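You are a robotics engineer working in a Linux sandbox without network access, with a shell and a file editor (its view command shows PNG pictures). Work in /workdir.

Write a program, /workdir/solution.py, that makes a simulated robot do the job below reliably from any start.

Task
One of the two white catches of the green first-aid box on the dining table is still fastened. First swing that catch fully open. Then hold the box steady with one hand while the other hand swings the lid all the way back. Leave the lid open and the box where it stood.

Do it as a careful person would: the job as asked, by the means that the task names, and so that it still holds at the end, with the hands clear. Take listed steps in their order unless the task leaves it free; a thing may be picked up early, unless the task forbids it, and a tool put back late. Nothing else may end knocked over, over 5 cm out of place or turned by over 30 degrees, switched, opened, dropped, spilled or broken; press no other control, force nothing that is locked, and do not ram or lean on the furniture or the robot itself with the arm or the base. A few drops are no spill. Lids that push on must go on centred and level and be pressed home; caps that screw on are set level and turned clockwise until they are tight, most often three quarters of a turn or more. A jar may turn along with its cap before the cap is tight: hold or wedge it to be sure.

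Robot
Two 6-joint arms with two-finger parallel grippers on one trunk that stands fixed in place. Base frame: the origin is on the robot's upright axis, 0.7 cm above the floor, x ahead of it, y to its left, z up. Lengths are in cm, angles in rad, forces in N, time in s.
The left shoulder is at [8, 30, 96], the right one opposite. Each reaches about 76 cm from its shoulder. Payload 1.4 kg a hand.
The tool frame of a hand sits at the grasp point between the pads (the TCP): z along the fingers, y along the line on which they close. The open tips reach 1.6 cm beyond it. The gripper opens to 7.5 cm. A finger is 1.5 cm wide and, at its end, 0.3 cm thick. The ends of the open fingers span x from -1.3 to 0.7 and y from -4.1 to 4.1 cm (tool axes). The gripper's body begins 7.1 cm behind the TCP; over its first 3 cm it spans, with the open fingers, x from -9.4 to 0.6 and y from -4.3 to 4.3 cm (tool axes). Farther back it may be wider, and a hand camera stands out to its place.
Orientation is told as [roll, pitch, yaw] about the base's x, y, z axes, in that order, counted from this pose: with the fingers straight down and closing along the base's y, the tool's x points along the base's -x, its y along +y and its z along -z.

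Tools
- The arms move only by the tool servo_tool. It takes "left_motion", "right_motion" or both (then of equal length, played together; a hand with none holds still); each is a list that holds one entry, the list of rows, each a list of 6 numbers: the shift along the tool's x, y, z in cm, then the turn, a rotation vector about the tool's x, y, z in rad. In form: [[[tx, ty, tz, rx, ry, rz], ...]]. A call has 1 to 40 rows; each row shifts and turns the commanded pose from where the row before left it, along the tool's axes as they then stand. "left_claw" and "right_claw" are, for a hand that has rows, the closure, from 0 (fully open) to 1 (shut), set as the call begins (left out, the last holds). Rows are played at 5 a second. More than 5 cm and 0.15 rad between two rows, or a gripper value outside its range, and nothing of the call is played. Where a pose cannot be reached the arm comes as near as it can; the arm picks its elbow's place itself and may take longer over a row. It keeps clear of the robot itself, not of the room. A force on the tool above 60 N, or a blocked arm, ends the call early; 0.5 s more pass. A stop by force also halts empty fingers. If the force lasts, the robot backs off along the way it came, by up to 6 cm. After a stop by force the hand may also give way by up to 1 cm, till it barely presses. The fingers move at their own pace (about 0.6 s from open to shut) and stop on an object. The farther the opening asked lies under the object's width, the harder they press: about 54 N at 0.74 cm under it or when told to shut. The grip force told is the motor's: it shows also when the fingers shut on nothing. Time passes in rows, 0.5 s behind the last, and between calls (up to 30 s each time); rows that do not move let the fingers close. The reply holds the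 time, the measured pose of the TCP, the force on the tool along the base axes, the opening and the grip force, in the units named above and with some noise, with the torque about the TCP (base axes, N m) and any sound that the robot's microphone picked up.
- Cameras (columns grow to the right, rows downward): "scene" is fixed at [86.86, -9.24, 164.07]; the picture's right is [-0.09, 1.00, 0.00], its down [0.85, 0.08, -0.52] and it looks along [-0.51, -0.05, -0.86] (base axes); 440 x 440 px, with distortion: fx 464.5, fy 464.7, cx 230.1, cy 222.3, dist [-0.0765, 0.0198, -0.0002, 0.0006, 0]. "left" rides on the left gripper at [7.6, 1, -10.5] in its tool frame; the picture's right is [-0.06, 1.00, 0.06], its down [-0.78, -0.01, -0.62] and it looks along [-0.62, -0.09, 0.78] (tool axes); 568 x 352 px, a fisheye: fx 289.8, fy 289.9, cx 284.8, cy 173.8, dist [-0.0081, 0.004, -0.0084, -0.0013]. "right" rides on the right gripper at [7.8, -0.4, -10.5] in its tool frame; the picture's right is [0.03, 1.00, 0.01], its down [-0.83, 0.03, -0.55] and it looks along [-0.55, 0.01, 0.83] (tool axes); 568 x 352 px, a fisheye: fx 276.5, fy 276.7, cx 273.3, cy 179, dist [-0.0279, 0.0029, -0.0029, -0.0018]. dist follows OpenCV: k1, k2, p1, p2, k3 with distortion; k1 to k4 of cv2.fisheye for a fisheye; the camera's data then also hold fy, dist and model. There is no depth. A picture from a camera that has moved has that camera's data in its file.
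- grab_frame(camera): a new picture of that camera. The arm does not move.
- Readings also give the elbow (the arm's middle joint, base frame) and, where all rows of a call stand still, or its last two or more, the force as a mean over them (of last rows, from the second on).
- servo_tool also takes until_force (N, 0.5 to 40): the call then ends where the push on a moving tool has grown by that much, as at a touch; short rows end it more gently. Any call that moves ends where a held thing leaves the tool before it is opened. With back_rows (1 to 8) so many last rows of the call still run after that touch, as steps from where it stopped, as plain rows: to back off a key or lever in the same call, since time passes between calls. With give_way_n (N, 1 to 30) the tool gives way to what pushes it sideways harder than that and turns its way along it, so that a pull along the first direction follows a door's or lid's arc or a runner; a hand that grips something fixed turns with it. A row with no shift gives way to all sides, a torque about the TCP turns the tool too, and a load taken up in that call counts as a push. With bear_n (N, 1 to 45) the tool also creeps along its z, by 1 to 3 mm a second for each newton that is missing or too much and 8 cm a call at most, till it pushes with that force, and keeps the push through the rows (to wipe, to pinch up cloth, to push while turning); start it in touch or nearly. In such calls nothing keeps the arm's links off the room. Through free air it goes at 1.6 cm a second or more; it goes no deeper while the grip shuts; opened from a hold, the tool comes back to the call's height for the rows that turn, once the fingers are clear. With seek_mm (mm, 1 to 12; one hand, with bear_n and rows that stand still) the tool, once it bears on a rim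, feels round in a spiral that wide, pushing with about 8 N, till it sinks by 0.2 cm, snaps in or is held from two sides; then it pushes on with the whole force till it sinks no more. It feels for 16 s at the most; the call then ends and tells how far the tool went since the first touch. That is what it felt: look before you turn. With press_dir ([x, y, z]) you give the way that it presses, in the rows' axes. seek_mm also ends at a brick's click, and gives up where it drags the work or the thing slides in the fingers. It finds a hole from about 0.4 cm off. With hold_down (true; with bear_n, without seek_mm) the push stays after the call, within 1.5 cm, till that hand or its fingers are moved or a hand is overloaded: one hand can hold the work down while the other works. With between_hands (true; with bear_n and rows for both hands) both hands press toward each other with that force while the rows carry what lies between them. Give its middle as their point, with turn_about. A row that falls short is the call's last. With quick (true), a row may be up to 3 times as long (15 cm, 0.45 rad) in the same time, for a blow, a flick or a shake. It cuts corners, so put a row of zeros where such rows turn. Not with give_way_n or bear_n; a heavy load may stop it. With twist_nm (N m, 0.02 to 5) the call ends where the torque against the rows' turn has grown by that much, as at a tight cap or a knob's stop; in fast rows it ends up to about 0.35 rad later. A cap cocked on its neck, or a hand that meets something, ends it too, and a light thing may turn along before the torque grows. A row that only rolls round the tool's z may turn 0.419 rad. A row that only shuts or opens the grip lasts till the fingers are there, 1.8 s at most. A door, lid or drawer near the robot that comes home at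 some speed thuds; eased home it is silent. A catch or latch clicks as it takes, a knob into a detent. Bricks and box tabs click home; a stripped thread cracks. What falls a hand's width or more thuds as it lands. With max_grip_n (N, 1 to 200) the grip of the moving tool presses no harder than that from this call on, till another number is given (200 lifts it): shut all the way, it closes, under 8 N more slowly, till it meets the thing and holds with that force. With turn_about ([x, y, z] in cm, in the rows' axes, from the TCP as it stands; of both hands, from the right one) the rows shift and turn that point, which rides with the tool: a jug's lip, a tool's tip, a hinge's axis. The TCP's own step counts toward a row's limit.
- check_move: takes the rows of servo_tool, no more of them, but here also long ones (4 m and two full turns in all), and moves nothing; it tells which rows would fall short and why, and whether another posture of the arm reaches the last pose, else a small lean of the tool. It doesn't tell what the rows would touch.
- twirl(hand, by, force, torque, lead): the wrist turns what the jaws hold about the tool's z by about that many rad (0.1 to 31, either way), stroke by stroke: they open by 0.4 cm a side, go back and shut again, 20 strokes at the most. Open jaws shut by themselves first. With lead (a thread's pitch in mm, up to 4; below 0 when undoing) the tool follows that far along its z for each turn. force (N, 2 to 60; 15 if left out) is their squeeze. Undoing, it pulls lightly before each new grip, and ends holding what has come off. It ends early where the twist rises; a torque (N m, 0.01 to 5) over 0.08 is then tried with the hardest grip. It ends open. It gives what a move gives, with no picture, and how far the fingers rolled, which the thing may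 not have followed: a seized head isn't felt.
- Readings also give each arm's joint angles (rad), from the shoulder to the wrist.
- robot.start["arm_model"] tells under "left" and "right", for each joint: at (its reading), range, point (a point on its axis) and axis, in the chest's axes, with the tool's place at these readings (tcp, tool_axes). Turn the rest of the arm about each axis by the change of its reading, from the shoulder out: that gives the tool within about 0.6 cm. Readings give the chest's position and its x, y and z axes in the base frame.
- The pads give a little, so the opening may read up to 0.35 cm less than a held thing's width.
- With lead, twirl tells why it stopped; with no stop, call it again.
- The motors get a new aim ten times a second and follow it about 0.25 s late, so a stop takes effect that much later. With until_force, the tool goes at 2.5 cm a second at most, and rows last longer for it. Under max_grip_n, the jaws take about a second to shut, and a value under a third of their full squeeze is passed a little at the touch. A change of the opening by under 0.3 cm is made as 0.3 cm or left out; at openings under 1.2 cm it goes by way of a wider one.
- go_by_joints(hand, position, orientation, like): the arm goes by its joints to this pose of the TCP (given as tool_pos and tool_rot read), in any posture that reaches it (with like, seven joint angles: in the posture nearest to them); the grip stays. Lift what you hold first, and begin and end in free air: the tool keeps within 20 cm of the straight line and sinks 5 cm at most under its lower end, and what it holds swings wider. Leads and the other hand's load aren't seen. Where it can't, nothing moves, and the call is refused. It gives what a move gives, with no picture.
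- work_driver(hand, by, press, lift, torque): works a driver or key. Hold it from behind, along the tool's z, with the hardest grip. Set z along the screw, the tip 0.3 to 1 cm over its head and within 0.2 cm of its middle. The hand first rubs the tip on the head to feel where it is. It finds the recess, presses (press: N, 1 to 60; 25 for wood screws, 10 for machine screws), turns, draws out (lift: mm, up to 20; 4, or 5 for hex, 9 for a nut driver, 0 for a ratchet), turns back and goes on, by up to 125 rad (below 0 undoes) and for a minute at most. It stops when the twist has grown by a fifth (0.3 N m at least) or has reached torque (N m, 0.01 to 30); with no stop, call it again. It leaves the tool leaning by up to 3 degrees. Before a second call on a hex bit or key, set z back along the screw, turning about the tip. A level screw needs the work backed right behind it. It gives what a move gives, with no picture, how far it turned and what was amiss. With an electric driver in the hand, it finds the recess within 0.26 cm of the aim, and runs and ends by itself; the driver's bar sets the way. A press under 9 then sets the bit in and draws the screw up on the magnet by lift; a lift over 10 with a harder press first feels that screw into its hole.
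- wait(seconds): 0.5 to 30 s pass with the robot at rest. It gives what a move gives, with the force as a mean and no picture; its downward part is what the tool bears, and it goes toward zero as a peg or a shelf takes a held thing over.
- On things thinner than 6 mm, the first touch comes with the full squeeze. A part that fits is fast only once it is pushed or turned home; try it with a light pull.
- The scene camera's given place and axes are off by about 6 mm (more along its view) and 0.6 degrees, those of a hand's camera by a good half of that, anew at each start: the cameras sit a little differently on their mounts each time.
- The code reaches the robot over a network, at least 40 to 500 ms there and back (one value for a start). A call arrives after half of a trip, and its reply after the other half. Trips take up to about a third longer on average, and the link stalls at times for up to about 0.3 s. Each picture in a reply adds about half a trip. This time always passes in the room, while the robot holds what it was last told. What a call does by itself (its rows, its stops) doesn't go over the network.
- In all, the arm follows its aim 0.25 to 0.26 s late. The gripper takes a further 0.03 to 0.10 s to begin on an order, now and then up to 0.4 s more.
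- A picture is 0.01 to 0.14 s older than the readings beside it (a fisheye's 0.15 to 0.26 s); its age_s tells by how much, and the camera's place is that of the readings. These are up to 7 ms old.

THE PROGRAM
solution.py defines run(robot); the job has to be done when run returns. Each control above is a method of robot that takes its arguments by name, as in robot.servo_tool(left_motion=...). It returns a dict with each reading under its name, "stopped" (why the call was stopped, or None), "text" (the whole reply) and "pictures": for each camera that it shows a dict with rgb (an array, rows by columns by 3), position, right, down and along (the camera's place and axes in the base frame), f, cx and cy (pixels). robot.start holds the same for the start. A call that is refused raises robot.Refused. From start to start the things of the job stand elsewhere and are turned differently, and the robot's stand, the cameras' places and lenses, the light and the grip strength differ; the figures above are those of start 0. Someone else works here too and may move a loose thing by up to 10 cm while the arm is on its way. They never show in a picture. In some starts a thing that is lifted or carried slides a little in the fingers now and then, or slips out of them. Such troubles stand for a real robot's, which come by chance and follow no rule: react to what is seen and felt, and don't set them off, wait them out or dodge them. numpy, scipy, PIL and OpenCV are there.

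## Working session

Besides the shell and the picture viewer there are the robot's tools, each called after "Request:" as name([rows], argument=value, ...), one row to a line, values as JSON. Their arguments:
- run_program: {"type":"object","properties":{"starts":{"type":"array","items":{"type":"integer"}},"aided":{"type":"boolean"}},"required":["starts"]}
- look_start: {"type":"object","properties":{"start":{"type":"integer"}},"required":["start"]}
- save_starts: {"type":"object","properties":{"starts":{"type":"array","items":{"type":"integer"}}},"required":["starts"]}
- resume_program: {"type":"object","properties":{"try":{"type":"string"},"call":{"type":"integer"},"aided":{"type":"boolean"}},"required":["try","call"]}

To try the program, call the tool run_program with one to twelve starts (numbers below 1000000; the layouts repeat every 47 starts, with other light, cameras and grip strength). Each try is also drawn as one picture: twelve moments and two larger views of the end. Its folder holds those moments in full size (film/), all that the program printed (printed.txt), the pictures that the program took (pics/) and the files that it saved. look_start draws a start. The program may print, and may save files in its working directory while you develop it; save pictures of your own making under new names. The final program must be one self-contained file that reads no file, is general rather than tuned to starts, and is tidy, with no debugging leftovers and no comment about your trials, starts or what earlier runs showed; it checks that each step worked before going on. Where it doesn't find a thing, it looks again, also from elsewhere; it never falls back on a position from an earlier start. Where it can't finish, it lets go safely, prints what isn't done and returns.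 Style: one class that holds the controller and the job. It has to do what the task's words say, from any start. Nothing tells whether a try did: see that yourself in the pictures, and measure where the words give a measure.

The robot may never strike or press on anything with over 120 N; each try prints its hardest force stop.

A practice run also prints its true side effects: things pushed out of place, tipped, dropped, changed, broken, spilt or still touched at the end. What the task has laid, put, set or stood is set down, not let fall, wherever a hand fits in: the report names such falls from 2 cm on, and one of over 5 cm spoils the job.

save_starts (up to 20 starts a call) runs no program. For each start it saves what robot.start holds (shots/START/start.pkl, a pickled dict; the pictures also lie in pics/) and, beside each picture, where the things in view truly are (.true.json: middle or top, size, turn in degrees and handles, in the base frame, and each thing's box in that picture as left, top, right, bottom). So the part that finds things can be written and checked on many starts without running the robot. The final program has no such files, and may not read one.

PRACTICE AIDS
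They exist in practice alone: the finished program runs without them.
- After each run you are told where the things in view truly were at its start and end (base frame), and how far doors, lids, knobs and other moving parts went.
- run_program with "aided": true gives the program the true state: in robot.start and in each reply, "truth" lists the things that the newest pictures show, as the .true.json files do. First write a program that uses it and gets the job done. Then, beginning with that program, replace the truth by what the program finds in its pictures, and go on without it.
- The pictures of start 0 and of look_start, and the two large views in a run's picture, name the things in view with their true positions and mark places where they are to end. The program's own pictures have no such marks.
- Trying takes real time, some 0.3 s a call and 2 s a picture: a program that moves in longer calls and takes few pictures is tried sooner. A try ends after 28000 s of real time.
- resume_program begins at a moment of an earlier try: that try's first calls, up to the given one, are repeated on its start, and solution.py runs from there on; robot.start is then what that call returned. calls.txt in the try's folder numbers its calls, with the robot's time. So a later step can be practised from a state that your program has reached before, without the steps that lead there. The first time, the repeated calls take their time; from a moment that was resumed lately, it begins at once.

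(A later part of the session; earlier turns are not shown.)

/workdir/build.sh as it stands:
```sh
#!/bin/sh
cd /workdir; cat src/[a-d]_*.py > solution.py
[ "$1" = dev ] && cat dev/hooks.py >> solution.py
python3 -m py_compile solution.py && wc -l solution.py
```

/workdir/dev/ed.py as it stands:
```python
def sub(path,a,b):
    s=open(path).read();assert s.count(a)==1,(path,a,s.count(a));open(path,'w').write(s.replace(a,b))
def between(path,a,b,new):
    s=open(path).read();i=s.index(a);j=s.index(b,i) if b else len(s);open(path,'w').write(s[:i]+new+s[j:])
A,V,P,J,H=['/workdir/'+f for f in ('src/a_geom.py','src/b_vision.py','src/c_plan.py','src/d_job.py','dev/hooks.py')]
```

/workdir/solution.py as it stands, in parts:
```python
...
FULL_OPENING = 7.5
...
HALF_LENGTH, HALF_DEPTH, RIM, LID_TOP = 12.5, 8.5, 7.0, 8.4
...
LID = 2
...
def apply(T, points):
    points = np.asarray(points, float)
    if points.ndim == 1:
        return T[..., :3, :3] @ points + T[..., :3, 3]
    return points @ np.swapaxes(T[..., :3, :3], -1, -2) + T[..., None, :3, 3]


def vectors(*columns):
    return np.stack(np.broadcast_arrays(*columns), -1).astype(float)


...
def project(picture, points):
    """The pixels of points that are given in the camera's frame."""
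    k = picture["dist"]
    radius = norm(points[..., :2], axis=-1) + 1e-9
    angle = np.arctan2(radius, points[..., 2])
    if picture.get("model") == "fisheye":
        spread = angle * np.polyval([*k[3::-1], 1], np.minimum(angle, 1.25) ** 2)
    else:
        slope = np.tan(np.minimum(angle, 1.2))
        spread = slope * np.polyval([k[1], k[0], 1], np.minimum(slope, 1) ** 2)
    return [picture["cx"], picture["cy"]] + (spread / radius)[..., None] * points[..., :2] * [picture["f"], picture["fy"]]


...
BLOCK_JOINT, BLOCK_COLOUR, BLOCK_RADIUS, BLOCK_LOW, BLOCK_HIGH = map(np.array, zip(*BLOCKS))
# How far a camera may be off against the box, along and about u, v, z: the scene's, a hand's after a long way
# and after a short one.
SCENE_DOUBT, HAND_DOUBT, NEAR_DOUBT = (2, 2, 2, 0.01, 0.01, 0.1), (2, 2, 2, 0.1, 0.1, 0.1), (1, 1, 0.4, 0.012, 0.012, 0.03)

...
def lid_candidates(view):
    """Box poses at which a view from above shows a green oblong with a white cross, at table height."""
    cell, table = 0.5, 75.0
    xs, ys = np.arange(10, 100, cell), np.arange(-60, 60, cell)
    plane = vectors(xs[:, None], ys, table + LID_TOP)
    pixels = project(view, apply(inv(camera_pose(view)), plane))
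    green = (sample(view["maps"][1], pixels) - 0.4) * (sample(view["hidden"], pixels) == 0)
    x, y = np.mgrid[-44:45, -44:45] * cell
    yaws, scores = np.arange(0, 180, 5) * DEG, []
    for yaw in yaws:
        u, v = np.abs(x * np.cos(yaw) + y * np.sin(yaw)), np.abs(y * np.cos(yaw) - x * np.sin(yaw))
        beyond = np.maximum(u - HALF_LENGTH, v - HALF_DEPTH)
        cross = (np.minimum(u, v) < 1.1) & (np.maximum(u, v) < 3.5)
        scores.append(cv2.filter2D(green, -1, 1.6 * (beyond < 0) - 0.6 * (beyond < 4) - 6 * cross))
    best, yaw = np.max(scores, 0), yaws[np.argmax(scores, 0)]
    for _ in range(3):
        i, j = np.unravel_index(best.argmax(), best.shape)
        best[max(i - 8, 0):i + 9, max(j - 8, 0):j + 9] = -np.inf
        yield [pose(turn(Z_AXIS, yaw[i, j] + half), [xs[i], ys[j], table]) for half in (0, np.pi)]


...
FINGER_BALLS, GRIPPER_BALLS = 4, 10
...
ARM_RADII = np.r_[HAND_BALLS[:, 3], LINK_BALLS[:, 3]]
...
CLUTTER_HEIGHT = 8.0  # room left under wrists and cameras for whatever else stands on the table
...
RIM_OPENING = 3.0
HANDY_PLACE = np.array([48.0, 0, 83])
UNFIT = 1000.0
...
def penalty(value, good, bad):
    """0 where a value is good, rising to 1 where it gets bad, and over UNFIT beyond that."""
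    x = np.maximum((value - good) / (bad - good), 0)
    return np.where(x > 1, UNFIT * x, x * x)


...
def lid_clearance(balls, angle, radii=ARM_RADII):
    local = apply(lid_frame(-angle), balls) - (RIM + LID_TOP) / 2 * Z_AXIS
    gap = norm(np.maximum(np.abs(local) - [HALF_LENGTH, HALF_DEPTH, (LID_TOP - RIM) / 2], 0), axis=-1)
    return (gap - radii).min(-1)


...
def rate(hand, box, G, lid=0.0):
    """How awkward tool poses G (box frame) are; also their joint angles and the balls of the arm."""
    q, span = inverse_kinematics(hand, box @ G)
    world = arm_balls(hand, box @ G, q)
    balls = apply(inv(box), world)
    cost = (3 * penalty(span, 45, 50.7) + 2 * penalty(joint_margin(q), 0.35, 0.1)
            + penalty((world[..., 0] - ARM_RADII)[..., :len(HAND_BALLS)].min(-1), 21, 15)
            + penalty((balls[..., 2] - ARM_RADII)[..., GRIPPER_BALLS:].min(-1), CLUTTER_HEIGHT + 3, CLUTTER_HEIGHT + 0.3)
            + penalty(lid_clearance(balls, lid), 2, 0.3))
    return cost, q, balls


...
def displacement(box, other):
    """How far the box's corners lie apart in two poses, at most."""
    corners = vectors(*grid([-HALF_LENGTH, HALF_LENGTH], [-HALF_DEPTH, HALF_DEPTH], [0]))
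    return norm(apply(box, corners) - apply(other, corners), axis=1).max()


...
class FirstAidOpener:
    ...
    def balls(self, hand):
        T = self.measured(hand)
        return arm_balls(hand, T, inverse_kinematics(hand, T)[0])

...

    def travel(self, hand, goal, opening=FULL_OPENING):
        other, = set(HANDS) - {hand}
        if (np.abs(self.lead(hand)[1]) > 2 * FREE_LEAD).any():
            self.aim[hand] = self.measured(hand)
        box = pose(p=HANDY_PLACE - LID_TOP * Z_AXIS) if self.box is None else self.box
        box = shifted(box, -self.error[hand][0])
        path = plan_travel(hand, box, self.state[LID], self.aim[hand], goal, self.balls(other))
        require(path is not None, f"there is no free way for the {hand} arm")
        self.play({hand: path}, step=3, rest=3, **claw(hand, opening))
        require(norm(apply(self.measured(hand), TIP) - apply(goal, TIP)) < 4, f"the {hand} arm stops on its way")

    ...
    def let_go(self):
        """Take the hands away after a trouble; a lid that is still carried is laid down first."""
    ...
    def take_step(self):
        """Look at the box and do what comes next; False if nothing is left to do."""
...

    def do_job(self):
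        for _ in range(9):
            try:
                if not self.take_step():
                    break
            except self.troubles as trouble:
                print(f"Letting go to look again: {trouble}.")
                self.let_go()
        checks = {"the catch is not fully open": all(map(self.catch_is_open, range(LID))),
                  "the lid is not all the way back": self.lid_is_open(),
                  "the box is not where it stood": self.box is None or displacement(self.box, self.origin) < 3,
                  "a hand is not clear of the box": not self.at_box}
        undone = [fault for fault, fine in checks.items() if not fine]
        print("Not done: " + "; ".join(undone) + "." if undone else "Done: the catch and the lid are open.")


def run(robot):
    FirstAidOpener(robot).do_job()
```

```bash
cd /workdir && cat > /tmp/e.py <<'E'
exec(open('/workdir/dev/ed.py').read())
sub(V,'''    return [picture["cx"], picture["cy"]] + (spread / radius)[..., None] * points[..., :2] * [picture["f"], picture["fy"]]''',
'''    centre, focal = [picture["cx"], picture["cy"]], [picture["f"], picture["fy"]]
    return centre + (spread / radius)[..., None] * points[..., :2] * focal''')
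sub(V,'''# How far a camera may be off against the box, along and about u, v, z: the scene's, a hand's after a long way
# and after a short one.
SCENE_DOUBT, HAND_DOUBT, NEAR_DOUBT = (2, 2, 2, 0.01, 0.01, 0.1), (2, 2, 2, 0.1, 0.1, 0.1), (1, 1, 0.4, 0.012, 0.012, 0.03)''',
'''# How far a camera may be off against the box, along and about u, v, z.
SCENE_DOUBT = (2, 2, 2, 0.01, 0.01, 0.1)
HAND_DOUBT = (2, 2, 2, 0.1, 0.1, 0.1)  # a hand's after a long way,
NEAR_DOUBT = (1, 1, 0.4, 0.012, 0.012, 0.03)  # and after a short one''')
sub(P,'''    balls = apply(inv(box), world)
''','''    balls = apply(inv(box), world)
    headroom = (balls[..., 2] - ARM_RADII)[..., GRIPPER_BALLS:].min(-1) - CLUTTER_HEIGHT
''')
sub(P,'''            + penalty((balls[..., 2] - ARM_RADII)[..., GRIPPER_BALLS:].min(-1), CLUTTER_HEIGHT + 3, CLUTTER_HEIGHT + 0.3)
            + penalty(lid_clearance(balls, lid), 2, 0.3))''','''            + penalty(headroom, 3, 0.3) + penalty(lid_clearance(balls, lid), 2, 0.3))''')
sub(P,"HANDY_PLACE = np.array([48.0, 0, 83])","HANDY_PLACE = np.array([48.0, 0, 83])  # the middle of both arms' reach")
sub(V,'''    cell, table = 0.5, 75.0
''','''    cell = 0.5
''')
sub(V,"plane = vectors(xs[:, None], ys, table + LID_TOP)","plane = vectors(xs[:, None], ys, USUAL_TABLE_HEIGHT + LID_TOP)")
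sub(V,"[xs[i], ys[j], table])","[xs[i], ys[j], USUAL_TABLE_HEIGHT])")
sub(V,'"""Box poses at which a view from above shows a green oblong with a white cross, at table height."""','"""Rough box poses, to be fitted, at which a view from above shows a green oblong with a white cross."""')
sub(V,"NEAR_DOUBT = (1, 1, 0.4, 0.012, 0.012, 0.03)  # and after a short one\n","NEAR_DOUBT = (1, 1, 0.4, 0.012, 0.012, 0.03)  # and after a short one\nUSUAL_TABLE_HEIGHT = 75.0  # only sets the scale of the search; the fits measure the height\n")
sub(J,'''    def travel(self, hand, goal, opening=FULL_OPENING):
''','''    def travel(self, hand, goal, opening=FULL_OPENING):
        """Take the hand through free air to a pose (base frame); till the box is found, it keeps high up."""
''')
between(J,"    def do_job(self):","def run(robot)",'''    def do_job(self):
        confirmed = False
        for _ in range(9):
            try:
                confirmed = not self.take_step()
            except self.troubles as trouble:
                print(f"Letting go to look again: {trouble}.")
                self.let_go()
            if confirmed:
                break
        checks = {"the catch is not fully open": all(map(self.catch_is_open, range(LID))),
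                  "the lid has not been seen to stay all the way back": confirmed,
                  "the box is not where it stood": self.box is None or displacement(self.box, self.origin) < 4,
                  "a hand is not clear of the box": not self.at_box}
        undone = [fault for fault, fine in checks.items() if not fine]
        print("Not done: " + "; ".join(undone) + "." if undone else "Done: the catch and the lid are open.")


''')
E
python3 /tmp/e.py && ./build.sh && awk 'length>120{print FILENAME":"FNR": "length": "$0}' src/*.py; tail -5 solution.py
```

```text
1300 solution.py
        print("Not done: " + "; ".join(undone) + "." if undone else "Done: the catch and the lid are open.")


def run(robot):
    FirstAidOpener(robot).do_job()
```

Request:
run_program(starts=[95,104,113,122,131,100,109,118])

```text
start 95: the program ran to its end; ended at 198 s after 106 calls; force stops 0; side effects: none; picture: runs/037_start95/film.png
truly, at the start (base frame, cm): first-aid box left catch middle [58.1, 9.4, 81.5], turned to 0.0 degrees (shut 0.0, open 90.0); first-aid box middle [50.6, 0.1, 77.5], turned -177.0 degrees; first-aid box lid middle [50.6, 0.2, 81.8], turned to -0.0 degrees (shut 0.0, open 100.0); first-aid box right catch middle [42.0, 11.3, 78.7], turned to 90.0 degrees (shut 0.0, open 90.0); plaster pack middle [44.7, -3.2, 75.6], turned -174.0 degrees; apple middle [73.4, 38.9, 78.6], turned 130.0 degrees; apple middle [74.8, 31.4, 78.6], turned -170.0 degrees; fruit bowl middle [76.2, 35.5, 77.6], turned 130.0 degrees; lemon middle [80.6, 36.3, 78.2], turned -110.0 degrees
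truly, at the end (base frame, cm): first-aid box left catch middle [58.1, 12.1, 78.7], turned to 90.0 degrees (shut 0.0, open 90.0); first-aid box middle [50.7, 0.0, 77.5], turned -177.0 degrees; first-aid box lid middle [51.2, -10.7, 89.8], turned to 100.0 degrees (shut 0.0, open 100.0); first-aid box right catch middle [42.1, 11.3, 78.7], turned to 90.0 degrees (shut 0.0, open 90.0); gauze pack middle [44.5, 4.0, 75.0], turned -179.0 degrees; saline bottle flap middle [53.4, 4.3, 79.9], turned to -0.0 degrees (shut 0.0, open 130.0); apple middle [73.4, 38.9, 78.6], turned 130.0 degrees; plaster pack middle [44.8, -3.3, 75.6], turned -174.0 degrees; saline bottle middle [53.4, 4.2, 77.0], turned -177.0 degrees; saline bottle flap middle [56.7, 4.5, 79.9], turned to -0.0 degrees (shut 0.0, open 130.0); apple middle [74.8, 31.4, 78.6], turned -170.0 degrees; saline bottle middle [56.7, 4.3, 77.0], turned -177.0 degrees; saline bottle flap middle [60.0, 4.7, 79.9], turned to -0.0 degrees (shut 0.0, open 130.0); bandage roll middle [55.3, -4.1, 76.9]
truly, parts that move: first-aid box left catch turns from 0 (shut) to 90 (open) degrees: 0 at the start, 0 to 90 on the way, 90 at the end; first-aid box lid turns from 0 (shut) to 100 (open) degrees: -0 at the start, -0 to 100 on the way, 100 at the end; first-aid box right catch turns from 0 (shut) to 90 (open) degrees: 90 at the start, 90 to 90 on the way, 90 at the end; saline bottle flap turns from 0 (shut) to 130 (open) degrees: -0 at the start, -0 to -0 on the way, -0 at the end; saline bottle flap turns from 0 (shut) to 130 (open) degrees: -0 at the start, -0 to -0 on the way, -0 at the end; saline bottle flap turns from 0 (shut) to 130 (open) degrees: -0 at the start, -0 to -0 on the way, -0 at the end; saline bottle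 flap turns from 0 (shut) to 130 (open) degrees: -0 at the start, -0 to -0 on the way, -0 at the end; saline bottle flap turns from 0 (shut) to 130 (open) degrees: -0 at the start, -0 to -0 on the way, -0 at the end
Done: the catch and the lid are open.

start 104: the program ran to its end; ended at 177 s after 101 calls; force stops 0; side effects: none; picture: runs/037_start104/film.png
truly, at the start (base frame, cm): first-aid box left catch middle [55.5, -13.4, 83.4], turned to 0.0 degrees (shut 0.0, open 90.0); first-aid box middle [51.2, -2.2, 79.4], turned 63.0 degrees; first-aid box lid middle [51.2, -2.2, 83.6], turned to -0.0 degrees (shut 0.0, open 100.0); bandage roll middle [43.2, -8.3, 78.8]; bandage roll middle [45.2, -4.2, 78.8]; plaster pack middle [51.2, 4.5, 77.6], turned 66.0 degrees; right charger bay spring contact middle [50.6, 62.5, 85.1], slid to -0.0 (shut 0.0, open 0.3); battery charger middle [50.4, 66.1, 84.4], turned -52.0 degrees; left charger bay spring contact middle [46.9, 67.2, 85.1], slid to -0.0 (shut 0.0, open 0.3); first-aid box right catch middle [65.2, -0.3, 80.6], turned to 90.0 degrees (shut 0.0, open 90.0); apple middle [78.2, 18.1, 80.5], turned 158.0 degrees; draughts piece middle [80.4, -33.0, 77.6], turned 118.0 degrees; draughts piece middle [81.6, -28.0, 77.6], turned 118.0 degrees
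truly, at the end (base frame, cm): first-aid box left catch middle [57.9, -14.5, 80.6], turned to 90.0 degrees (shut 0.0, open 90.0); first-aid box middle [51.1, -2.1, 79.4], turned 63.0 degrees; first-aid box lid middle [41.5, 2.7, 91.6], turned to 100.0 degrees (shut 0.0, open 100.0); saline bottle flap middle [50.6, -12.5, 82.3], turned to -0.0 degrees (shut 0.0, open 130.0); saline bottle middle [50.4, -12.4, 79.2], turned 63.0 degrees; bandage roll middle [43.1, -8.2, 78.8]; saline bottle flap middle [52.0, -9.5, 82.3], turned to -0.0 degrees (shut 0.0, open 130.0); saline bottle middle [51.9, -9.4, 79.2], turned 63.0 degrees; saline bottle flap middle [53.5, -6.6, 82.3], turned to -0.0 degrees (shut 0.0, open 130.0); bandage roll middle [45.2, -4.1, 78.8]; saline bottle middle [53.4, -6.5, 79.2], turned 63.0 degrees; plaster pack middle [51.1, 4.6, 77.6], turned 66.0 degrees
truly, parts that move: first-aid box left catch turns from 0 (shut) to 90 (open) degrees: 0 at the start, 0 to 90 on the way, 90 at the end; first-aid box lid turns from 0 (shut) to 100 (open) degrees: -0 at the start, -0 to 100 on the way, 100 at the end; right charger bay spring contact slides from 0 (shut) to 3 (open) mm: -0 at the start, -0 to -0 on the way, -0 at the end; left charger bay spring contact slides from 0 (shut) to 3 (open) mm: -0 at the start, -0 to -0 on the way, -0 at the end; first-aid box right catch turns from 0 (shut) to 90 (open) degrees: 90 at the start, 90 to 90 on the way, 90 at the end; saline bottle flap turns from 0 (shut) to 130 (open) degrees: -0 at the start, -0 to -0 on the way, -0 at the end; saline bottle flap turns from 0 (shut) to 130 (open) degrees: -0 at the start, -0 to -0 on the way, -0 at the end; saline bottle flap turns from 0 (shut) to 130 (open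) degrees: -0 at the start, -0 to -0 on the way, -0 at the end
Done: the catch and the lid are open.

start 113: the program ran to its end; ended at 193 s after 106 calls; force stops 0; side effects: none; picture: runs/037_start113/film.png
truly, at the start (base frame, cm): first-aid box left catch middle [62.5, 14.7, 82.6], turned to 0.0 degrees (shut 0.0, open 90.0); first-aid box middle [51.2, 10.7, 78.6], turned 151.0 degrees; first-aid box lid middle [51.2, 10.8, 82.9], turned to -0.0 degrees (shut 0.0, open 100.0); first-aid box right catch middle [49.8, 24.8, 79.8], turned to 90.0 degrees (shut 0.0, open 90.0); gauze pack middle [48.0, 17.4, 76.1], turned 149.0 degrees; plaster pack middle [44.5, 11.0, 76.8], turned 154.0 degrees; apple middle [67.6, 28.7, 79.7], turned 140.0 degrees; bandage roll middle [53.0, 4.7, 78.0]; fruit bowl middle [71.7, 30.2, 78.7], turned 80.0 degrees; bandage roll middle [57.1, 2.6, 78.0]; apple middle [72.5, 34.6, 79.7], turned 80.0 degrees; lemon middle [75.1, 27.4, 79.3], turned -160.0 degrees
truly, at the end (base frame, cm): first-aid box left catch middle [63.6, 17.0, 79.8], turned to 90.0 degrees (shut 0.0, open 90.0); first-aid box middle [51.1, 10.5, 78.6], turned 152.0 degrees; first-aid box lid middle [46.0, 1.0, 90.9], turned to 100.0 degrees (shut 0.0, open 100.0); first-aid box right catch middle [49.4, 24.5, 79.8], turned to 90.0 degrees (shut 0.0, open 90.0); gauze pack middle [47.8, 17.1, 76.1], turned 150.0 degrees; plaster pack middle [44.4, 10.6, 76.8], turned 155.0 degrees; saline bottle flap middle [55.6, 12.8, 81.6], turned to -0.0 degrees (shut 0.0, open 130.0); saline bottle middle [55.5, 12.6, 78.4], turned 152.0 degrees; apple middle [67.6, 28.7, 79.7], turned 140.0 degrees; saline bottle flap middle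 [58.5, 11.2, 81.6], turned to -0.0 degrees (shut 0.0, open 130.0); saline bottle middle [58.4, 11.1, 78.4], turned 152.0 degrees; apple middle [72.5, 34.6, 79.7], turned 80.0 degrees; saline bottle flap middle [61.4, 9.7, 81.6], turned to -0.0 degrees (shut 0.0, open 130.0); fruit bowl middle [71.7, 30.2, 78.7], turned 80.0 degrees; bandage roll middle [53.0, 4.5, 78.0]; saline bottle middle [61.3, 9.5, 78.4], turned 152.0 degrees
truly, parts that move: first-aid box left catch turns from 0 (shut) to 90 (open) degrees: 0 at the start, 0 to 90 on the way, 90 at the end; first-aid box lid turns from 0 (shut) to 100 (open) degrees: -0 at the start, -0 to 100 on the way, 100 at the end; first-aid box right catch turns from 0 (shut) to 90 (open) degrees: 90 at the start, 90 to 90 on the way, 90 at the end; corn flake dispenser knob turns from 0 (shut) to 360 (open) degrees: -0 at the start, -0 to -0 on the way, -0 at the end; saline bottle flap turns from 0 (shut) to 130 (open) degrees: -0 at the start, -0 to -0 on the way, -0 at the end; saline bottle flap turns from 0 (shut) to 130 (open) degrees: -0 at the start, -0 to -0 on the way, -0 at the end; saline bottle flap turns from 0 (shut) to 130 (open) degrees: -0 at the start, -0 to -0 on the way, -0 at the end; saline bottle flap turns from 0 (shut) to 130 (open) degrees: -0 at the start, -0 to -0 on the way, -0 at the end
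Done: the catch and the lid are open.

start 122: the program ran to its end; ended at 188 s after 107 calls; force stops 0; side effects: none; picture: runs/037_start122/film.png
truly, at the start (base frame, cm): first-aid box left catch middle [57.6, -16.2, 82.3], turned to 0.0 degrees (shut 0.0, open 90.0); first-aid box middle [57.4, -4.2, 78.3], turned 43.0 degrees; first-aid box lid middle [57.4, -4.2, 82.6], turned to -0.0 degrees (shut 0.0, open 100.0); bandage roll middle [47.8, -7.2, 77.8]; bandage roll middle [51.1, -4.1, 77.8]; right charger bay spring contact middle [46.7, 65.2, 84.1], slid to -0.0 (shut 0.0, open 0.3); plaster pack middle [59.7, 2.1, 76.6], turned 46.0 degrees; battery charger middle [46.3, 68.9, 83.3], turned -49.0 degrees; first-aid box right catch middle [71.2, -7.2, 79.5], turned to 90.0 degrees (shut 0.0, open 90.0); apple middle [76.6, 12.5, 79.4], turned 149.0 degrees; apple middle [80.6, 19.0, 79.4], turned 89.0 degrees; draughts piece middle [81.2, -26.1, 76.5], turned 131.0 degrees; draughts piece middle [81.2, -20.9, 76.5], turned 131.0 degrees
truly, at the end (base frame, cm): first-aid box left catch middle [58.6, -17.7, 79.5], turned to 90.0 degrees (shut 0.0, open 90.0); first-aid box middle [56.8, -3.6, 78.3], turned 42.0 degrees; first-aid box lid middle [49.7, 4.4, 90.6], turned to 100.0 degrees (shut 0.0, open 100.0); saline bottle flap middle [52.5, -13.1, 80.6], turned to -0.0 degrees (shut 0.0, open 130.0); saline bottle middle [52.4, -13.0, 77.8], turned 42.0 degrees; saline bottle flap middle [55.0, -10.9, 80.6], turned to -0.0 degrees (shut 0.0, open 130.0); saline bottle middle [54.9, -10.8, 77.8], turned 42.0 degrees; bandage roll middle [47.2, -6.4, 77.8]; saline bottle flap middle [57.5, -8.7, 80.6], turned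 to -0.0 degrees (shut 0.0, open 130.0); saline bottle middle [57.4, -8.6, 77.8], turned 42.0 degrees; bandage roll middle [50.6, -3.3, 77.8]
truly, parts that move: first-aid box left catch turns from 0 (shut) to 90 (open) degrees: 0 at the start, 0 to 90 on the way, 90 at the end; first-aid box lid turns from 0 (shut) to 100 (open) degrees: -0 at the start, -0 to 100 on the way, 100 at the end; right charger bay spring contact slides from 0 (shut) to 3 (open) mm: -0 at the start, -0 to -0 on the way, -0 at the end; first-aid box right catch turns from 0 (shut) to 90 (open) degrees: 90 at the start, 90 to 90 on the way, 90 at the end; corn flake dispenser knob turns from 0 (shut) to 360 (open) degrees: -0 at the start, -0 to -0 on the way, -0 at the end; saline bottle flap turns from 0 (shut) to 130 (open) degrees: -0 at the start, -0 to -0 on the way, -0 at the end; saline bottle flap turns from 0 (shut) to 130 (open) degrees: -0 at the start, -0 to -0 on the way, -0 at the end; saline bottle flap turns from 0 (shut) to 130 (open) degrees: -0 at the start, -0 to -0 on the way, -0 at the end
Done: the catch and the lid are open.

start 131: the program ran to its end; ended at 185 s after 99 calls; force stops 0; side effects: none; picture: runs/037_start131/film.png
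truly, at the start (base frame, cm): first-aid box left catch middle [46.5, -6.6, 82.4], turned to 0.0 degrees (shut 0.0, open 90.0); first-aid box middle [45.6, 5.4, 78.4], turned 46.0 degrees; first-aid box lid middle [45.7, 5.3, 82.7], turned to -0.0 degrees (shut 0.0, open 100.0); plaster pack middle [47.6, 11.8, 76.6], turned 49.0 degrees; bandage roll middle [39.4, 5.2, 77.9]; bandage roll middle [36.2, 1.9, 77.9]; right charger bay spring contact middle [45.2, 62.9, 84.2], slid to -0.0 (shut 0.0, open 0.3); first-aid box right catch middle [59.6, 3.1, 79.6], turned to 90.0 degrees (shut 0.0, open 90.0); battery charger middle [44.9, 66.5, 83.4], turned -51.0 degrees; apple middle [76.8, 19.1, 79.5], turned 125.0 degrees; draughts piece middle [78.6, -30.0, 76.6], turned 127.0 degrees; draughts piece middle [79.0, -24.8, 76.6], turned 127.0 degrees; apple middle [77.5, 11.5, 79.5], turned -175.0 degrees; fruit bowl middle [79.4, 15.5, 78.5], turned 125.0 degrees
truly, at the end (base frame, cm): first-aid box left catch middle [48.2, -8.2, 79.6], turned to 90.0 degrees (shut 0.0, open 90.0); first-aid box middle [45.2, 5.6, 78.4], turned 46.0 degrees; first-aid box lid middle [37.5, 13.0, 90.7], turned to 100.0 degrees (shut 0.0, open 100.0); battery charger middle [44.9, 66.5, 83.4], turned -51.0 degrees; plaster pack middle [47.2, 12.0, 76.6], turned 49.0 degrees; bandage roll middle [39.0, 5.4, 77.9]; rechargeable battery middle [30.0, 74.6, 83.0], turned -23.0 degrees; saline bottle flap middle [41.7, -4.1, 80.9], turned to -0.0 degrees (shut 0.0, open 130.0); rechargeable battery middle [28.2, 75.4, 83.0], turned -23.0 degrees; saline bottle middle [41.6, -4.0, 78.0], turned 46.0 degrees; rechargeable battery middle [26.4, 76.2, 83.0], turned -23.0 degrees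; bandage roll middle [35.8, 2.1, 77.9]; saline bottle flap middle [44.0, -1.7, 80.9], turned to -0.0 degrees (shut 0.0, open 130.0); battery tray middle [25.5, 76.5, 82.6], turned -23.0 degrees; gauze pack middle [52.5, 7.0, 76.0], turned 44.0 degrees; rechargeable battery middle [24.5, 77.0, 83.0], turned -23.0 degrees
truly, parts that move: first-aid box left catch turns from 0 (shut) to 90 (open) degrees: 0 at the start, 0 to 90 on the way, 90 at the end; first-aid box lid turns from 0 (shut) to 100 (open) degrees: -0 at the start, -0 to 100 on the way, 100 at the end; right charger bay spring contact slides from 0 (shut) to 3 (open) mm: -0 at the start, -0 to -0 on the way, -0 at the end; first-aid box right catch turns from 0 (shut) to 90 (open) degrees: 90 at the start, 90 to 90 on the way, 90 at the end; saline bottle flap turns from 0 (shut) to 130 (open) degrees: -0 at the start, -0 to -0 on the way, -0 at the end; saline bottle flap turns from 0 (shut) to 130 (open) degrees: -0 at the start, -0 to -0 on the way, -0 at the end; saline bottle flap turns from 0 (shut) to 130 (open) degrees: -0 at the start, -0 to -0 on the way, -0 at the end; saline bottle flap turns from 0 (shut) to 130 (open) degrees: -0 at the start, -0 to -0 on the way, -0 at the end
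Done: the catch and the lid are open.

start 100: the program ran to its end; ended at 186 s after 101 calls; force stops 0; side effects: none; picture: runs/037_start100/film.png
truly, at the start (base frame, cm): first-aid box left catch middle [43.1, 6.9, 81.8], turned to 0.0 degrees (shut 0.0, open 90.0); first-aid box middle [54.8, 9.7, 77.8], turned -35.0 degrees; first-aid box lid middle [54.7, 9.6, 82.0], turned to -0.0 degrees (shut 0.0, open 100.0); first-aid box right catch middle [54.7, -4.4, 79.0], turned to 90.0 degrees (shut 0.0, open 90.0); apple middle [68.7, 34.8, 78.9], turned 179.0 degrees; plaster pack middle [61.4, 8.8, 75.9], turned -32.0 degrees; fruit bowl middle [73.1, 34.7, 77.9], turned 179.0 degrees; apple middle [75.2, 30.9, 78.9], turned -121.0 degrees; lemon middle [75.4, 38.5, 78.5], turned -61.0 degrees
truly, at the end (base frame, cm): first-aid box left catch middle [42.2, 4.9, 79.0], turned to 90.0 degrees (shut 0.0, open 90.0); first-aid box middle [55.3, 10.3, 77.8], turned -33.0 degrees; first-aid box lid middle [61.1, 19.2, 90.1], turned to 99.4 degrees (shut 0.0, open 100.0); bandage roll middle [50.1, 18.9, 77.2]; saline bottle flap middle [45.1, 12.0, 80.0], turned to -0.0 degrees (shut 0.0, open 130.0); saline bottle middle [45.2, 12.2, 77.2], turned -33.0 degrees; bandage roll middle [54.0, 16.4, 77.2]; saline bottle flap middle [47.8, 10.2, 80.0], turned to -0.0 degrees (shut 0.0, open 130.0); saline bottle middle [47.9, 10.3, 77.2], turned -33.0 degrees; saline bottle flap middle [50.6, 8.4, 80.0], turned to -0.0 degrees (shut 0.0, open 130.0); apple middle [68.7, 34.8, 78.9], turned 179.0 degrees; saline bottle middle [50.7, 8.5, 77.2], turned -33.0 degrees; battery charger middle [37.2, 77.9, 82.8], turned -41.0 degrees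; fruit bowl middle [73.1, 34.7, 77.9], turned 179.0 degrees; first-aid box right catch middle [55.6, -3.8, 79.0], turned to 90.0 degrees (shut 0.0, open 90.0)
truly, parts that move: first-aid box left catch turns from 0 (shut) to 90 (open) degrees: 0 at the start, 0 to 90 on the way, 90 at the end; first-aid box lid turns from 0 (shut) to 100 (open) degrees: -0 at the start, -0 to 99.5 on the way, 99.4 at the end; first-aid box right catch turns from 0 (shut) to 90 (open) degrees: 90 at the start, 90 to 90 on the way, 90 at the end; saline bottle flap turns from 0 (shut) to 130 (open) degrees: -0 at the start, -0 to -0 on the way, -0 at the end; saline bottle flap turns from 0 (shut) to 130 (open) degrees: -0 at the start, -0 to -0 on the way, -0 at the end; saline bottle flap turns from 0 (shut) to 130 (open) degrees: -0 at the start, -0 to -0 on the way, -0 at the end; saline bottle flap turns from 0 (shut) to 130 (open) degrees: -0 at the start, -0 to -0 on the way, -0 at the end; saline bottle flap turns from 0 (shut) to 130 (open) degrees: -0 at the start, -0 to -0 on the way, -0 at the end
Done: the catch and the lid are open.

start 109: the program ran to its end; ended at 218 s after 111 calls; force stops 0; side effects: none; picture: runs/037_start109/film.png
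truly, at the start (base frame, cm): first-aid box left catch middle [56.8, 17.0, 83.2], turned to 0.0 degrees (shut 0.0, open 90.0); first-aid box middle [47.0, 10.0, 79.2], turned 167.0 degrees; first-aid box lid middle [47.0, 10.1, 83.4], turned to -0.0 degrees (shut 0.0, open 100.0); first-aid box right catch middle [41.8, 23.2, 80.4], turned to 90.0 degrees (shut 0.0, open 90.0); gauze pack middle [42.1, 15.6, 76.7], turned 165.0 degrees; bandage roll middle [50.4, 4.8, 78.6]; apple middle [74.8, 25.2, 80.3], turned 142.0 degrees; fruit bowl middle [78.9, 26.9, 79.3], turned 82.0 degrees; apple middle [79.5, 31.2, 80.3], turned 82.0 degrees; lemon middle [82.4, 24.2, 79.9], turned -158.0 degrees
truly, at the end (base frame, cm): first-aid box left catch middle [57.6, 19.1, 80.4], turned to 90.0 degrees (shut 0.0, open 90.0); first-aid box middle [47.2, 9.5, 79.2], turned 167.0 degrees; first-aid box lid middle [44.7, -1.0, 91.4], turned to 100.0 degrees (shut 0.0, open 100.0); first-aid box right catch middle [42.0, 22.7, 80.4], turned to 90.0 degrees (shut 0.0, open 90.0); gauze pack middle [42.3, 15.1, 76.7], turned 165.0 degrees; saline bottle flap middle [51.0, 12.9, 82.1], turned to -0.0 degrees (shut 0.0, open 130.0); saline bottle middle [50.9, 12.8, 79.0], turned 167.0 degrees; saline bottle flap middle [54.2, 12.2, 82.1], turned to -0.0 degrees (shut 0.0, open 130.0); plaster pack middle [40.7, 7.9, 77.4], turned 170.0 degrees; saline bottle middle [54.1, 12.0, 79.0], turned 167.0 degrees; saline bottle flap middle [57.4, 11.4, 82.1], turned to -0.0 degrees (shut 0.0, open 130.0); saline bottle middle [57.4, 11.3, 79.0], turned 167.0 degrees; bandage roll middle [50.5, 4.2, 78.6]; bandage roll middle [55.0, 3.2, 78.6]
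truly, parts that move: first-aid box left catch turns from 0 (shut) to 90 (open) degrees: 0 at the start, 0 to 90 on the way, 90 at the end; first-aid box lid turns from 0 (shut) to 100 (open) degrees: -0 at the start, -0 to 100 on the way, 100 at the end; first-aid box right catch turns from 0 (shut) to 90 (open) degrees: 90 at the start, 90 to 90 on the way, 90 at the end; saline bottle flap turns from 0 (shut) to 130 (open) degrees: -0 at the start, -0 to -0 on the way, -0 at the end; saline bottle flap turns from 0 (shut) to 130 (open) degrees: -0 at the start, -0 to -0 on the way, -0 at the end; saline bottle flap turns from 0 (shut) to 130 (open) degrees: -0 at the start, -0 to -0 on the way, -0 at the end; saline bottle flap turns from 0 (shut) to 130 (open) degrees: -0 at the start, -0 to -0 on the way, -0 at the end; saline bottle flap turns from 0 (shut) to 130 (open) degrees: -0 at the start, -0 to -0 on the way, -0 at the end
Done: the catch and the lid are open.

start 118: the program ran to its end; ended at 175 s after 90 calls; force stops 0; side effects: none; picture: runs/037_start118/film.png
truly, at the start (base frame, cm): first-aid box left catch middle [41.3, 17.3, 82.1], turned to 0.0 degrees (shut 0.0, open 90.0); first-aid box middle [51.0, 10.2, 78.2], turned -84.0 degrees; first-aid box lid middle [50.9, 10.2, 82.4], turned to -0.0 degrees (shut 0.0, open 100.0); first-aid box right catch middle [40.2, 1.1, 79.4], turned to 90.0 degrees (shut 0.0, open 90.0); plaster pack middle [54.6, 4.5, 76.2], turned -81.0 degrees; apple middle [76.0, 35.5, 79.2], turned 153.0 degrees; fruit bowl middle [79.6, 37.9, 78.3], turned 93.0 degrees; apple middle [79.4, 42.3, 79.2], turned 93.0 degrees
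truly, at the end (base frame, cm): first-aid box left catch middle [38.7, 17.1, 79.4], turned to 90.0 degrees (shut 0.0, open 90.0); first-aid box middle [51.1, 10.2, 78.2], turned -85.0 degrees; first-aid box lid middle [61.7, 11.2, 90.4], turned to 99.5 degrees (shut 0.0, open 100.0); saline bottle flap middle [46.1, 19.2, 80.9], turned to -0.0 degrees (shut 0.0, open 130.0); saline bottle middle [46.2, 19.3, 77.9], turned -85.0 degrees; saline bottle flap middle [46.4, 16.0, 80.9], turned to -0.0 degrees (shut 0.0, open 130.0); saline bottle middle [46.5, 16.0, 77.9], turned -85.0 degrees; saline bottle flap middle [46.7, 12.7, 80.9], turned to -0.0 degrees (shut 0.0, open 130.0); bandage roll middle [54.6, 19.6, 77.6]; saline bottle middle [46.8, 12.7, 77.9], turned -85.0 degrees; bandage roll middle [55.0, 15.0, 77.6]; first-aid box right catch middle [40.2, 1.1, 79.4], turned to 90.0 degrees (shut 0.0, open 90.0); gauze pack middle [47.4, 3.8, 75.7], turned -87.0 degrees; plaster pack middle [54.6, 4.5, 76.2], turned -82.0 degrees; apple middle [76.0, 35.5, 79.2], turned 153.0 degrees
truly, parts that move: first-aid box left catch turns from 0 (shut) to 90 (open) degrees: 0 at the start, 0 to 90 on the way, 90 at the end; first-aid box lid turns from 0 (shut) to 100 (open) degrees: -0 at the start, -0 to 99.5 on the way, 99.5 at the end; first-aid box right catch turns from 0 (shut) to 90 (open) degrees: 90 at the start, 90 to 90 on the way, 90 at the end; saline bottle flap turns from 0 (shut) to 130 (open) degrees: -0 at the start, -0 to -0 on the way, -0 at the end; saline bottle flap turns from 0 (shut) to 130 (open) degrees: -0 at the start, -0 to -0 on the way, -0 at the end; saline bottle flap turns from 0 (shut) to 130 (open) degrees: -0 at the start, -0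 to -0 on the way, -0 at the end; saline bottle flap turns from 0 (shut) to 130 (open) degrees: -0 at the start, -0 to -0 on the way, -0 at the end; saline bottle flap turns from 0 (shut) to 130 (open) degrees: -0 at the start, -0 to -0 on the way, -0 at the end
Done: the catch and the lid are open.
```

View /workdir/runs/037_start113/film.png

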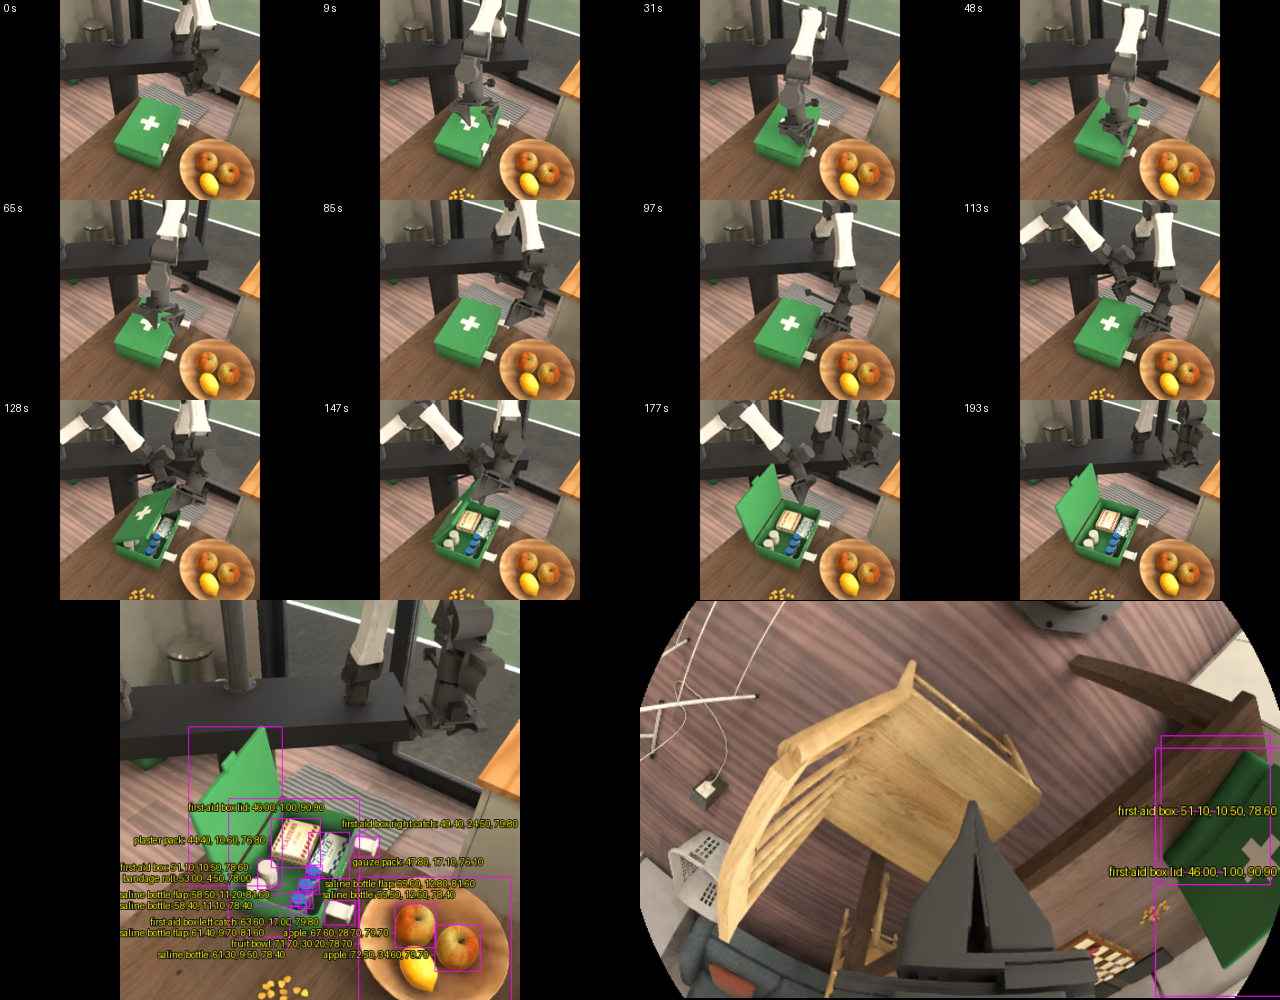

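```bash
cd /workdir && cat src/[a-d]_*.py | cmp - solution.py && echo same && md5sum solution.py && cp solution.py solution_037.py.bak && grep -n -i "truth\|open(\|pickle\|debug\|dev hook" solution.py; ls runs | tail -3
```

```text
same
2811be965202954f187c02a844dad4cf  solution.py
1146:            if self.catch_is_loose(catch) and not (stroke and self.catch_is_open(catch)):
1237:            require(self.carries_lid(hand) or self.lid_is_open(), "the lid has slipped off the fingers")
1265:    def catch_is_open(self, catch):
1268:    def lid_is_open(self):
1274:        if self.lid_is_open():
1277:        if not (self.open_lid() if self.catch_is_open(catch) else self.open_catch(catch)):
037_start122
037_start131
037_start95
```

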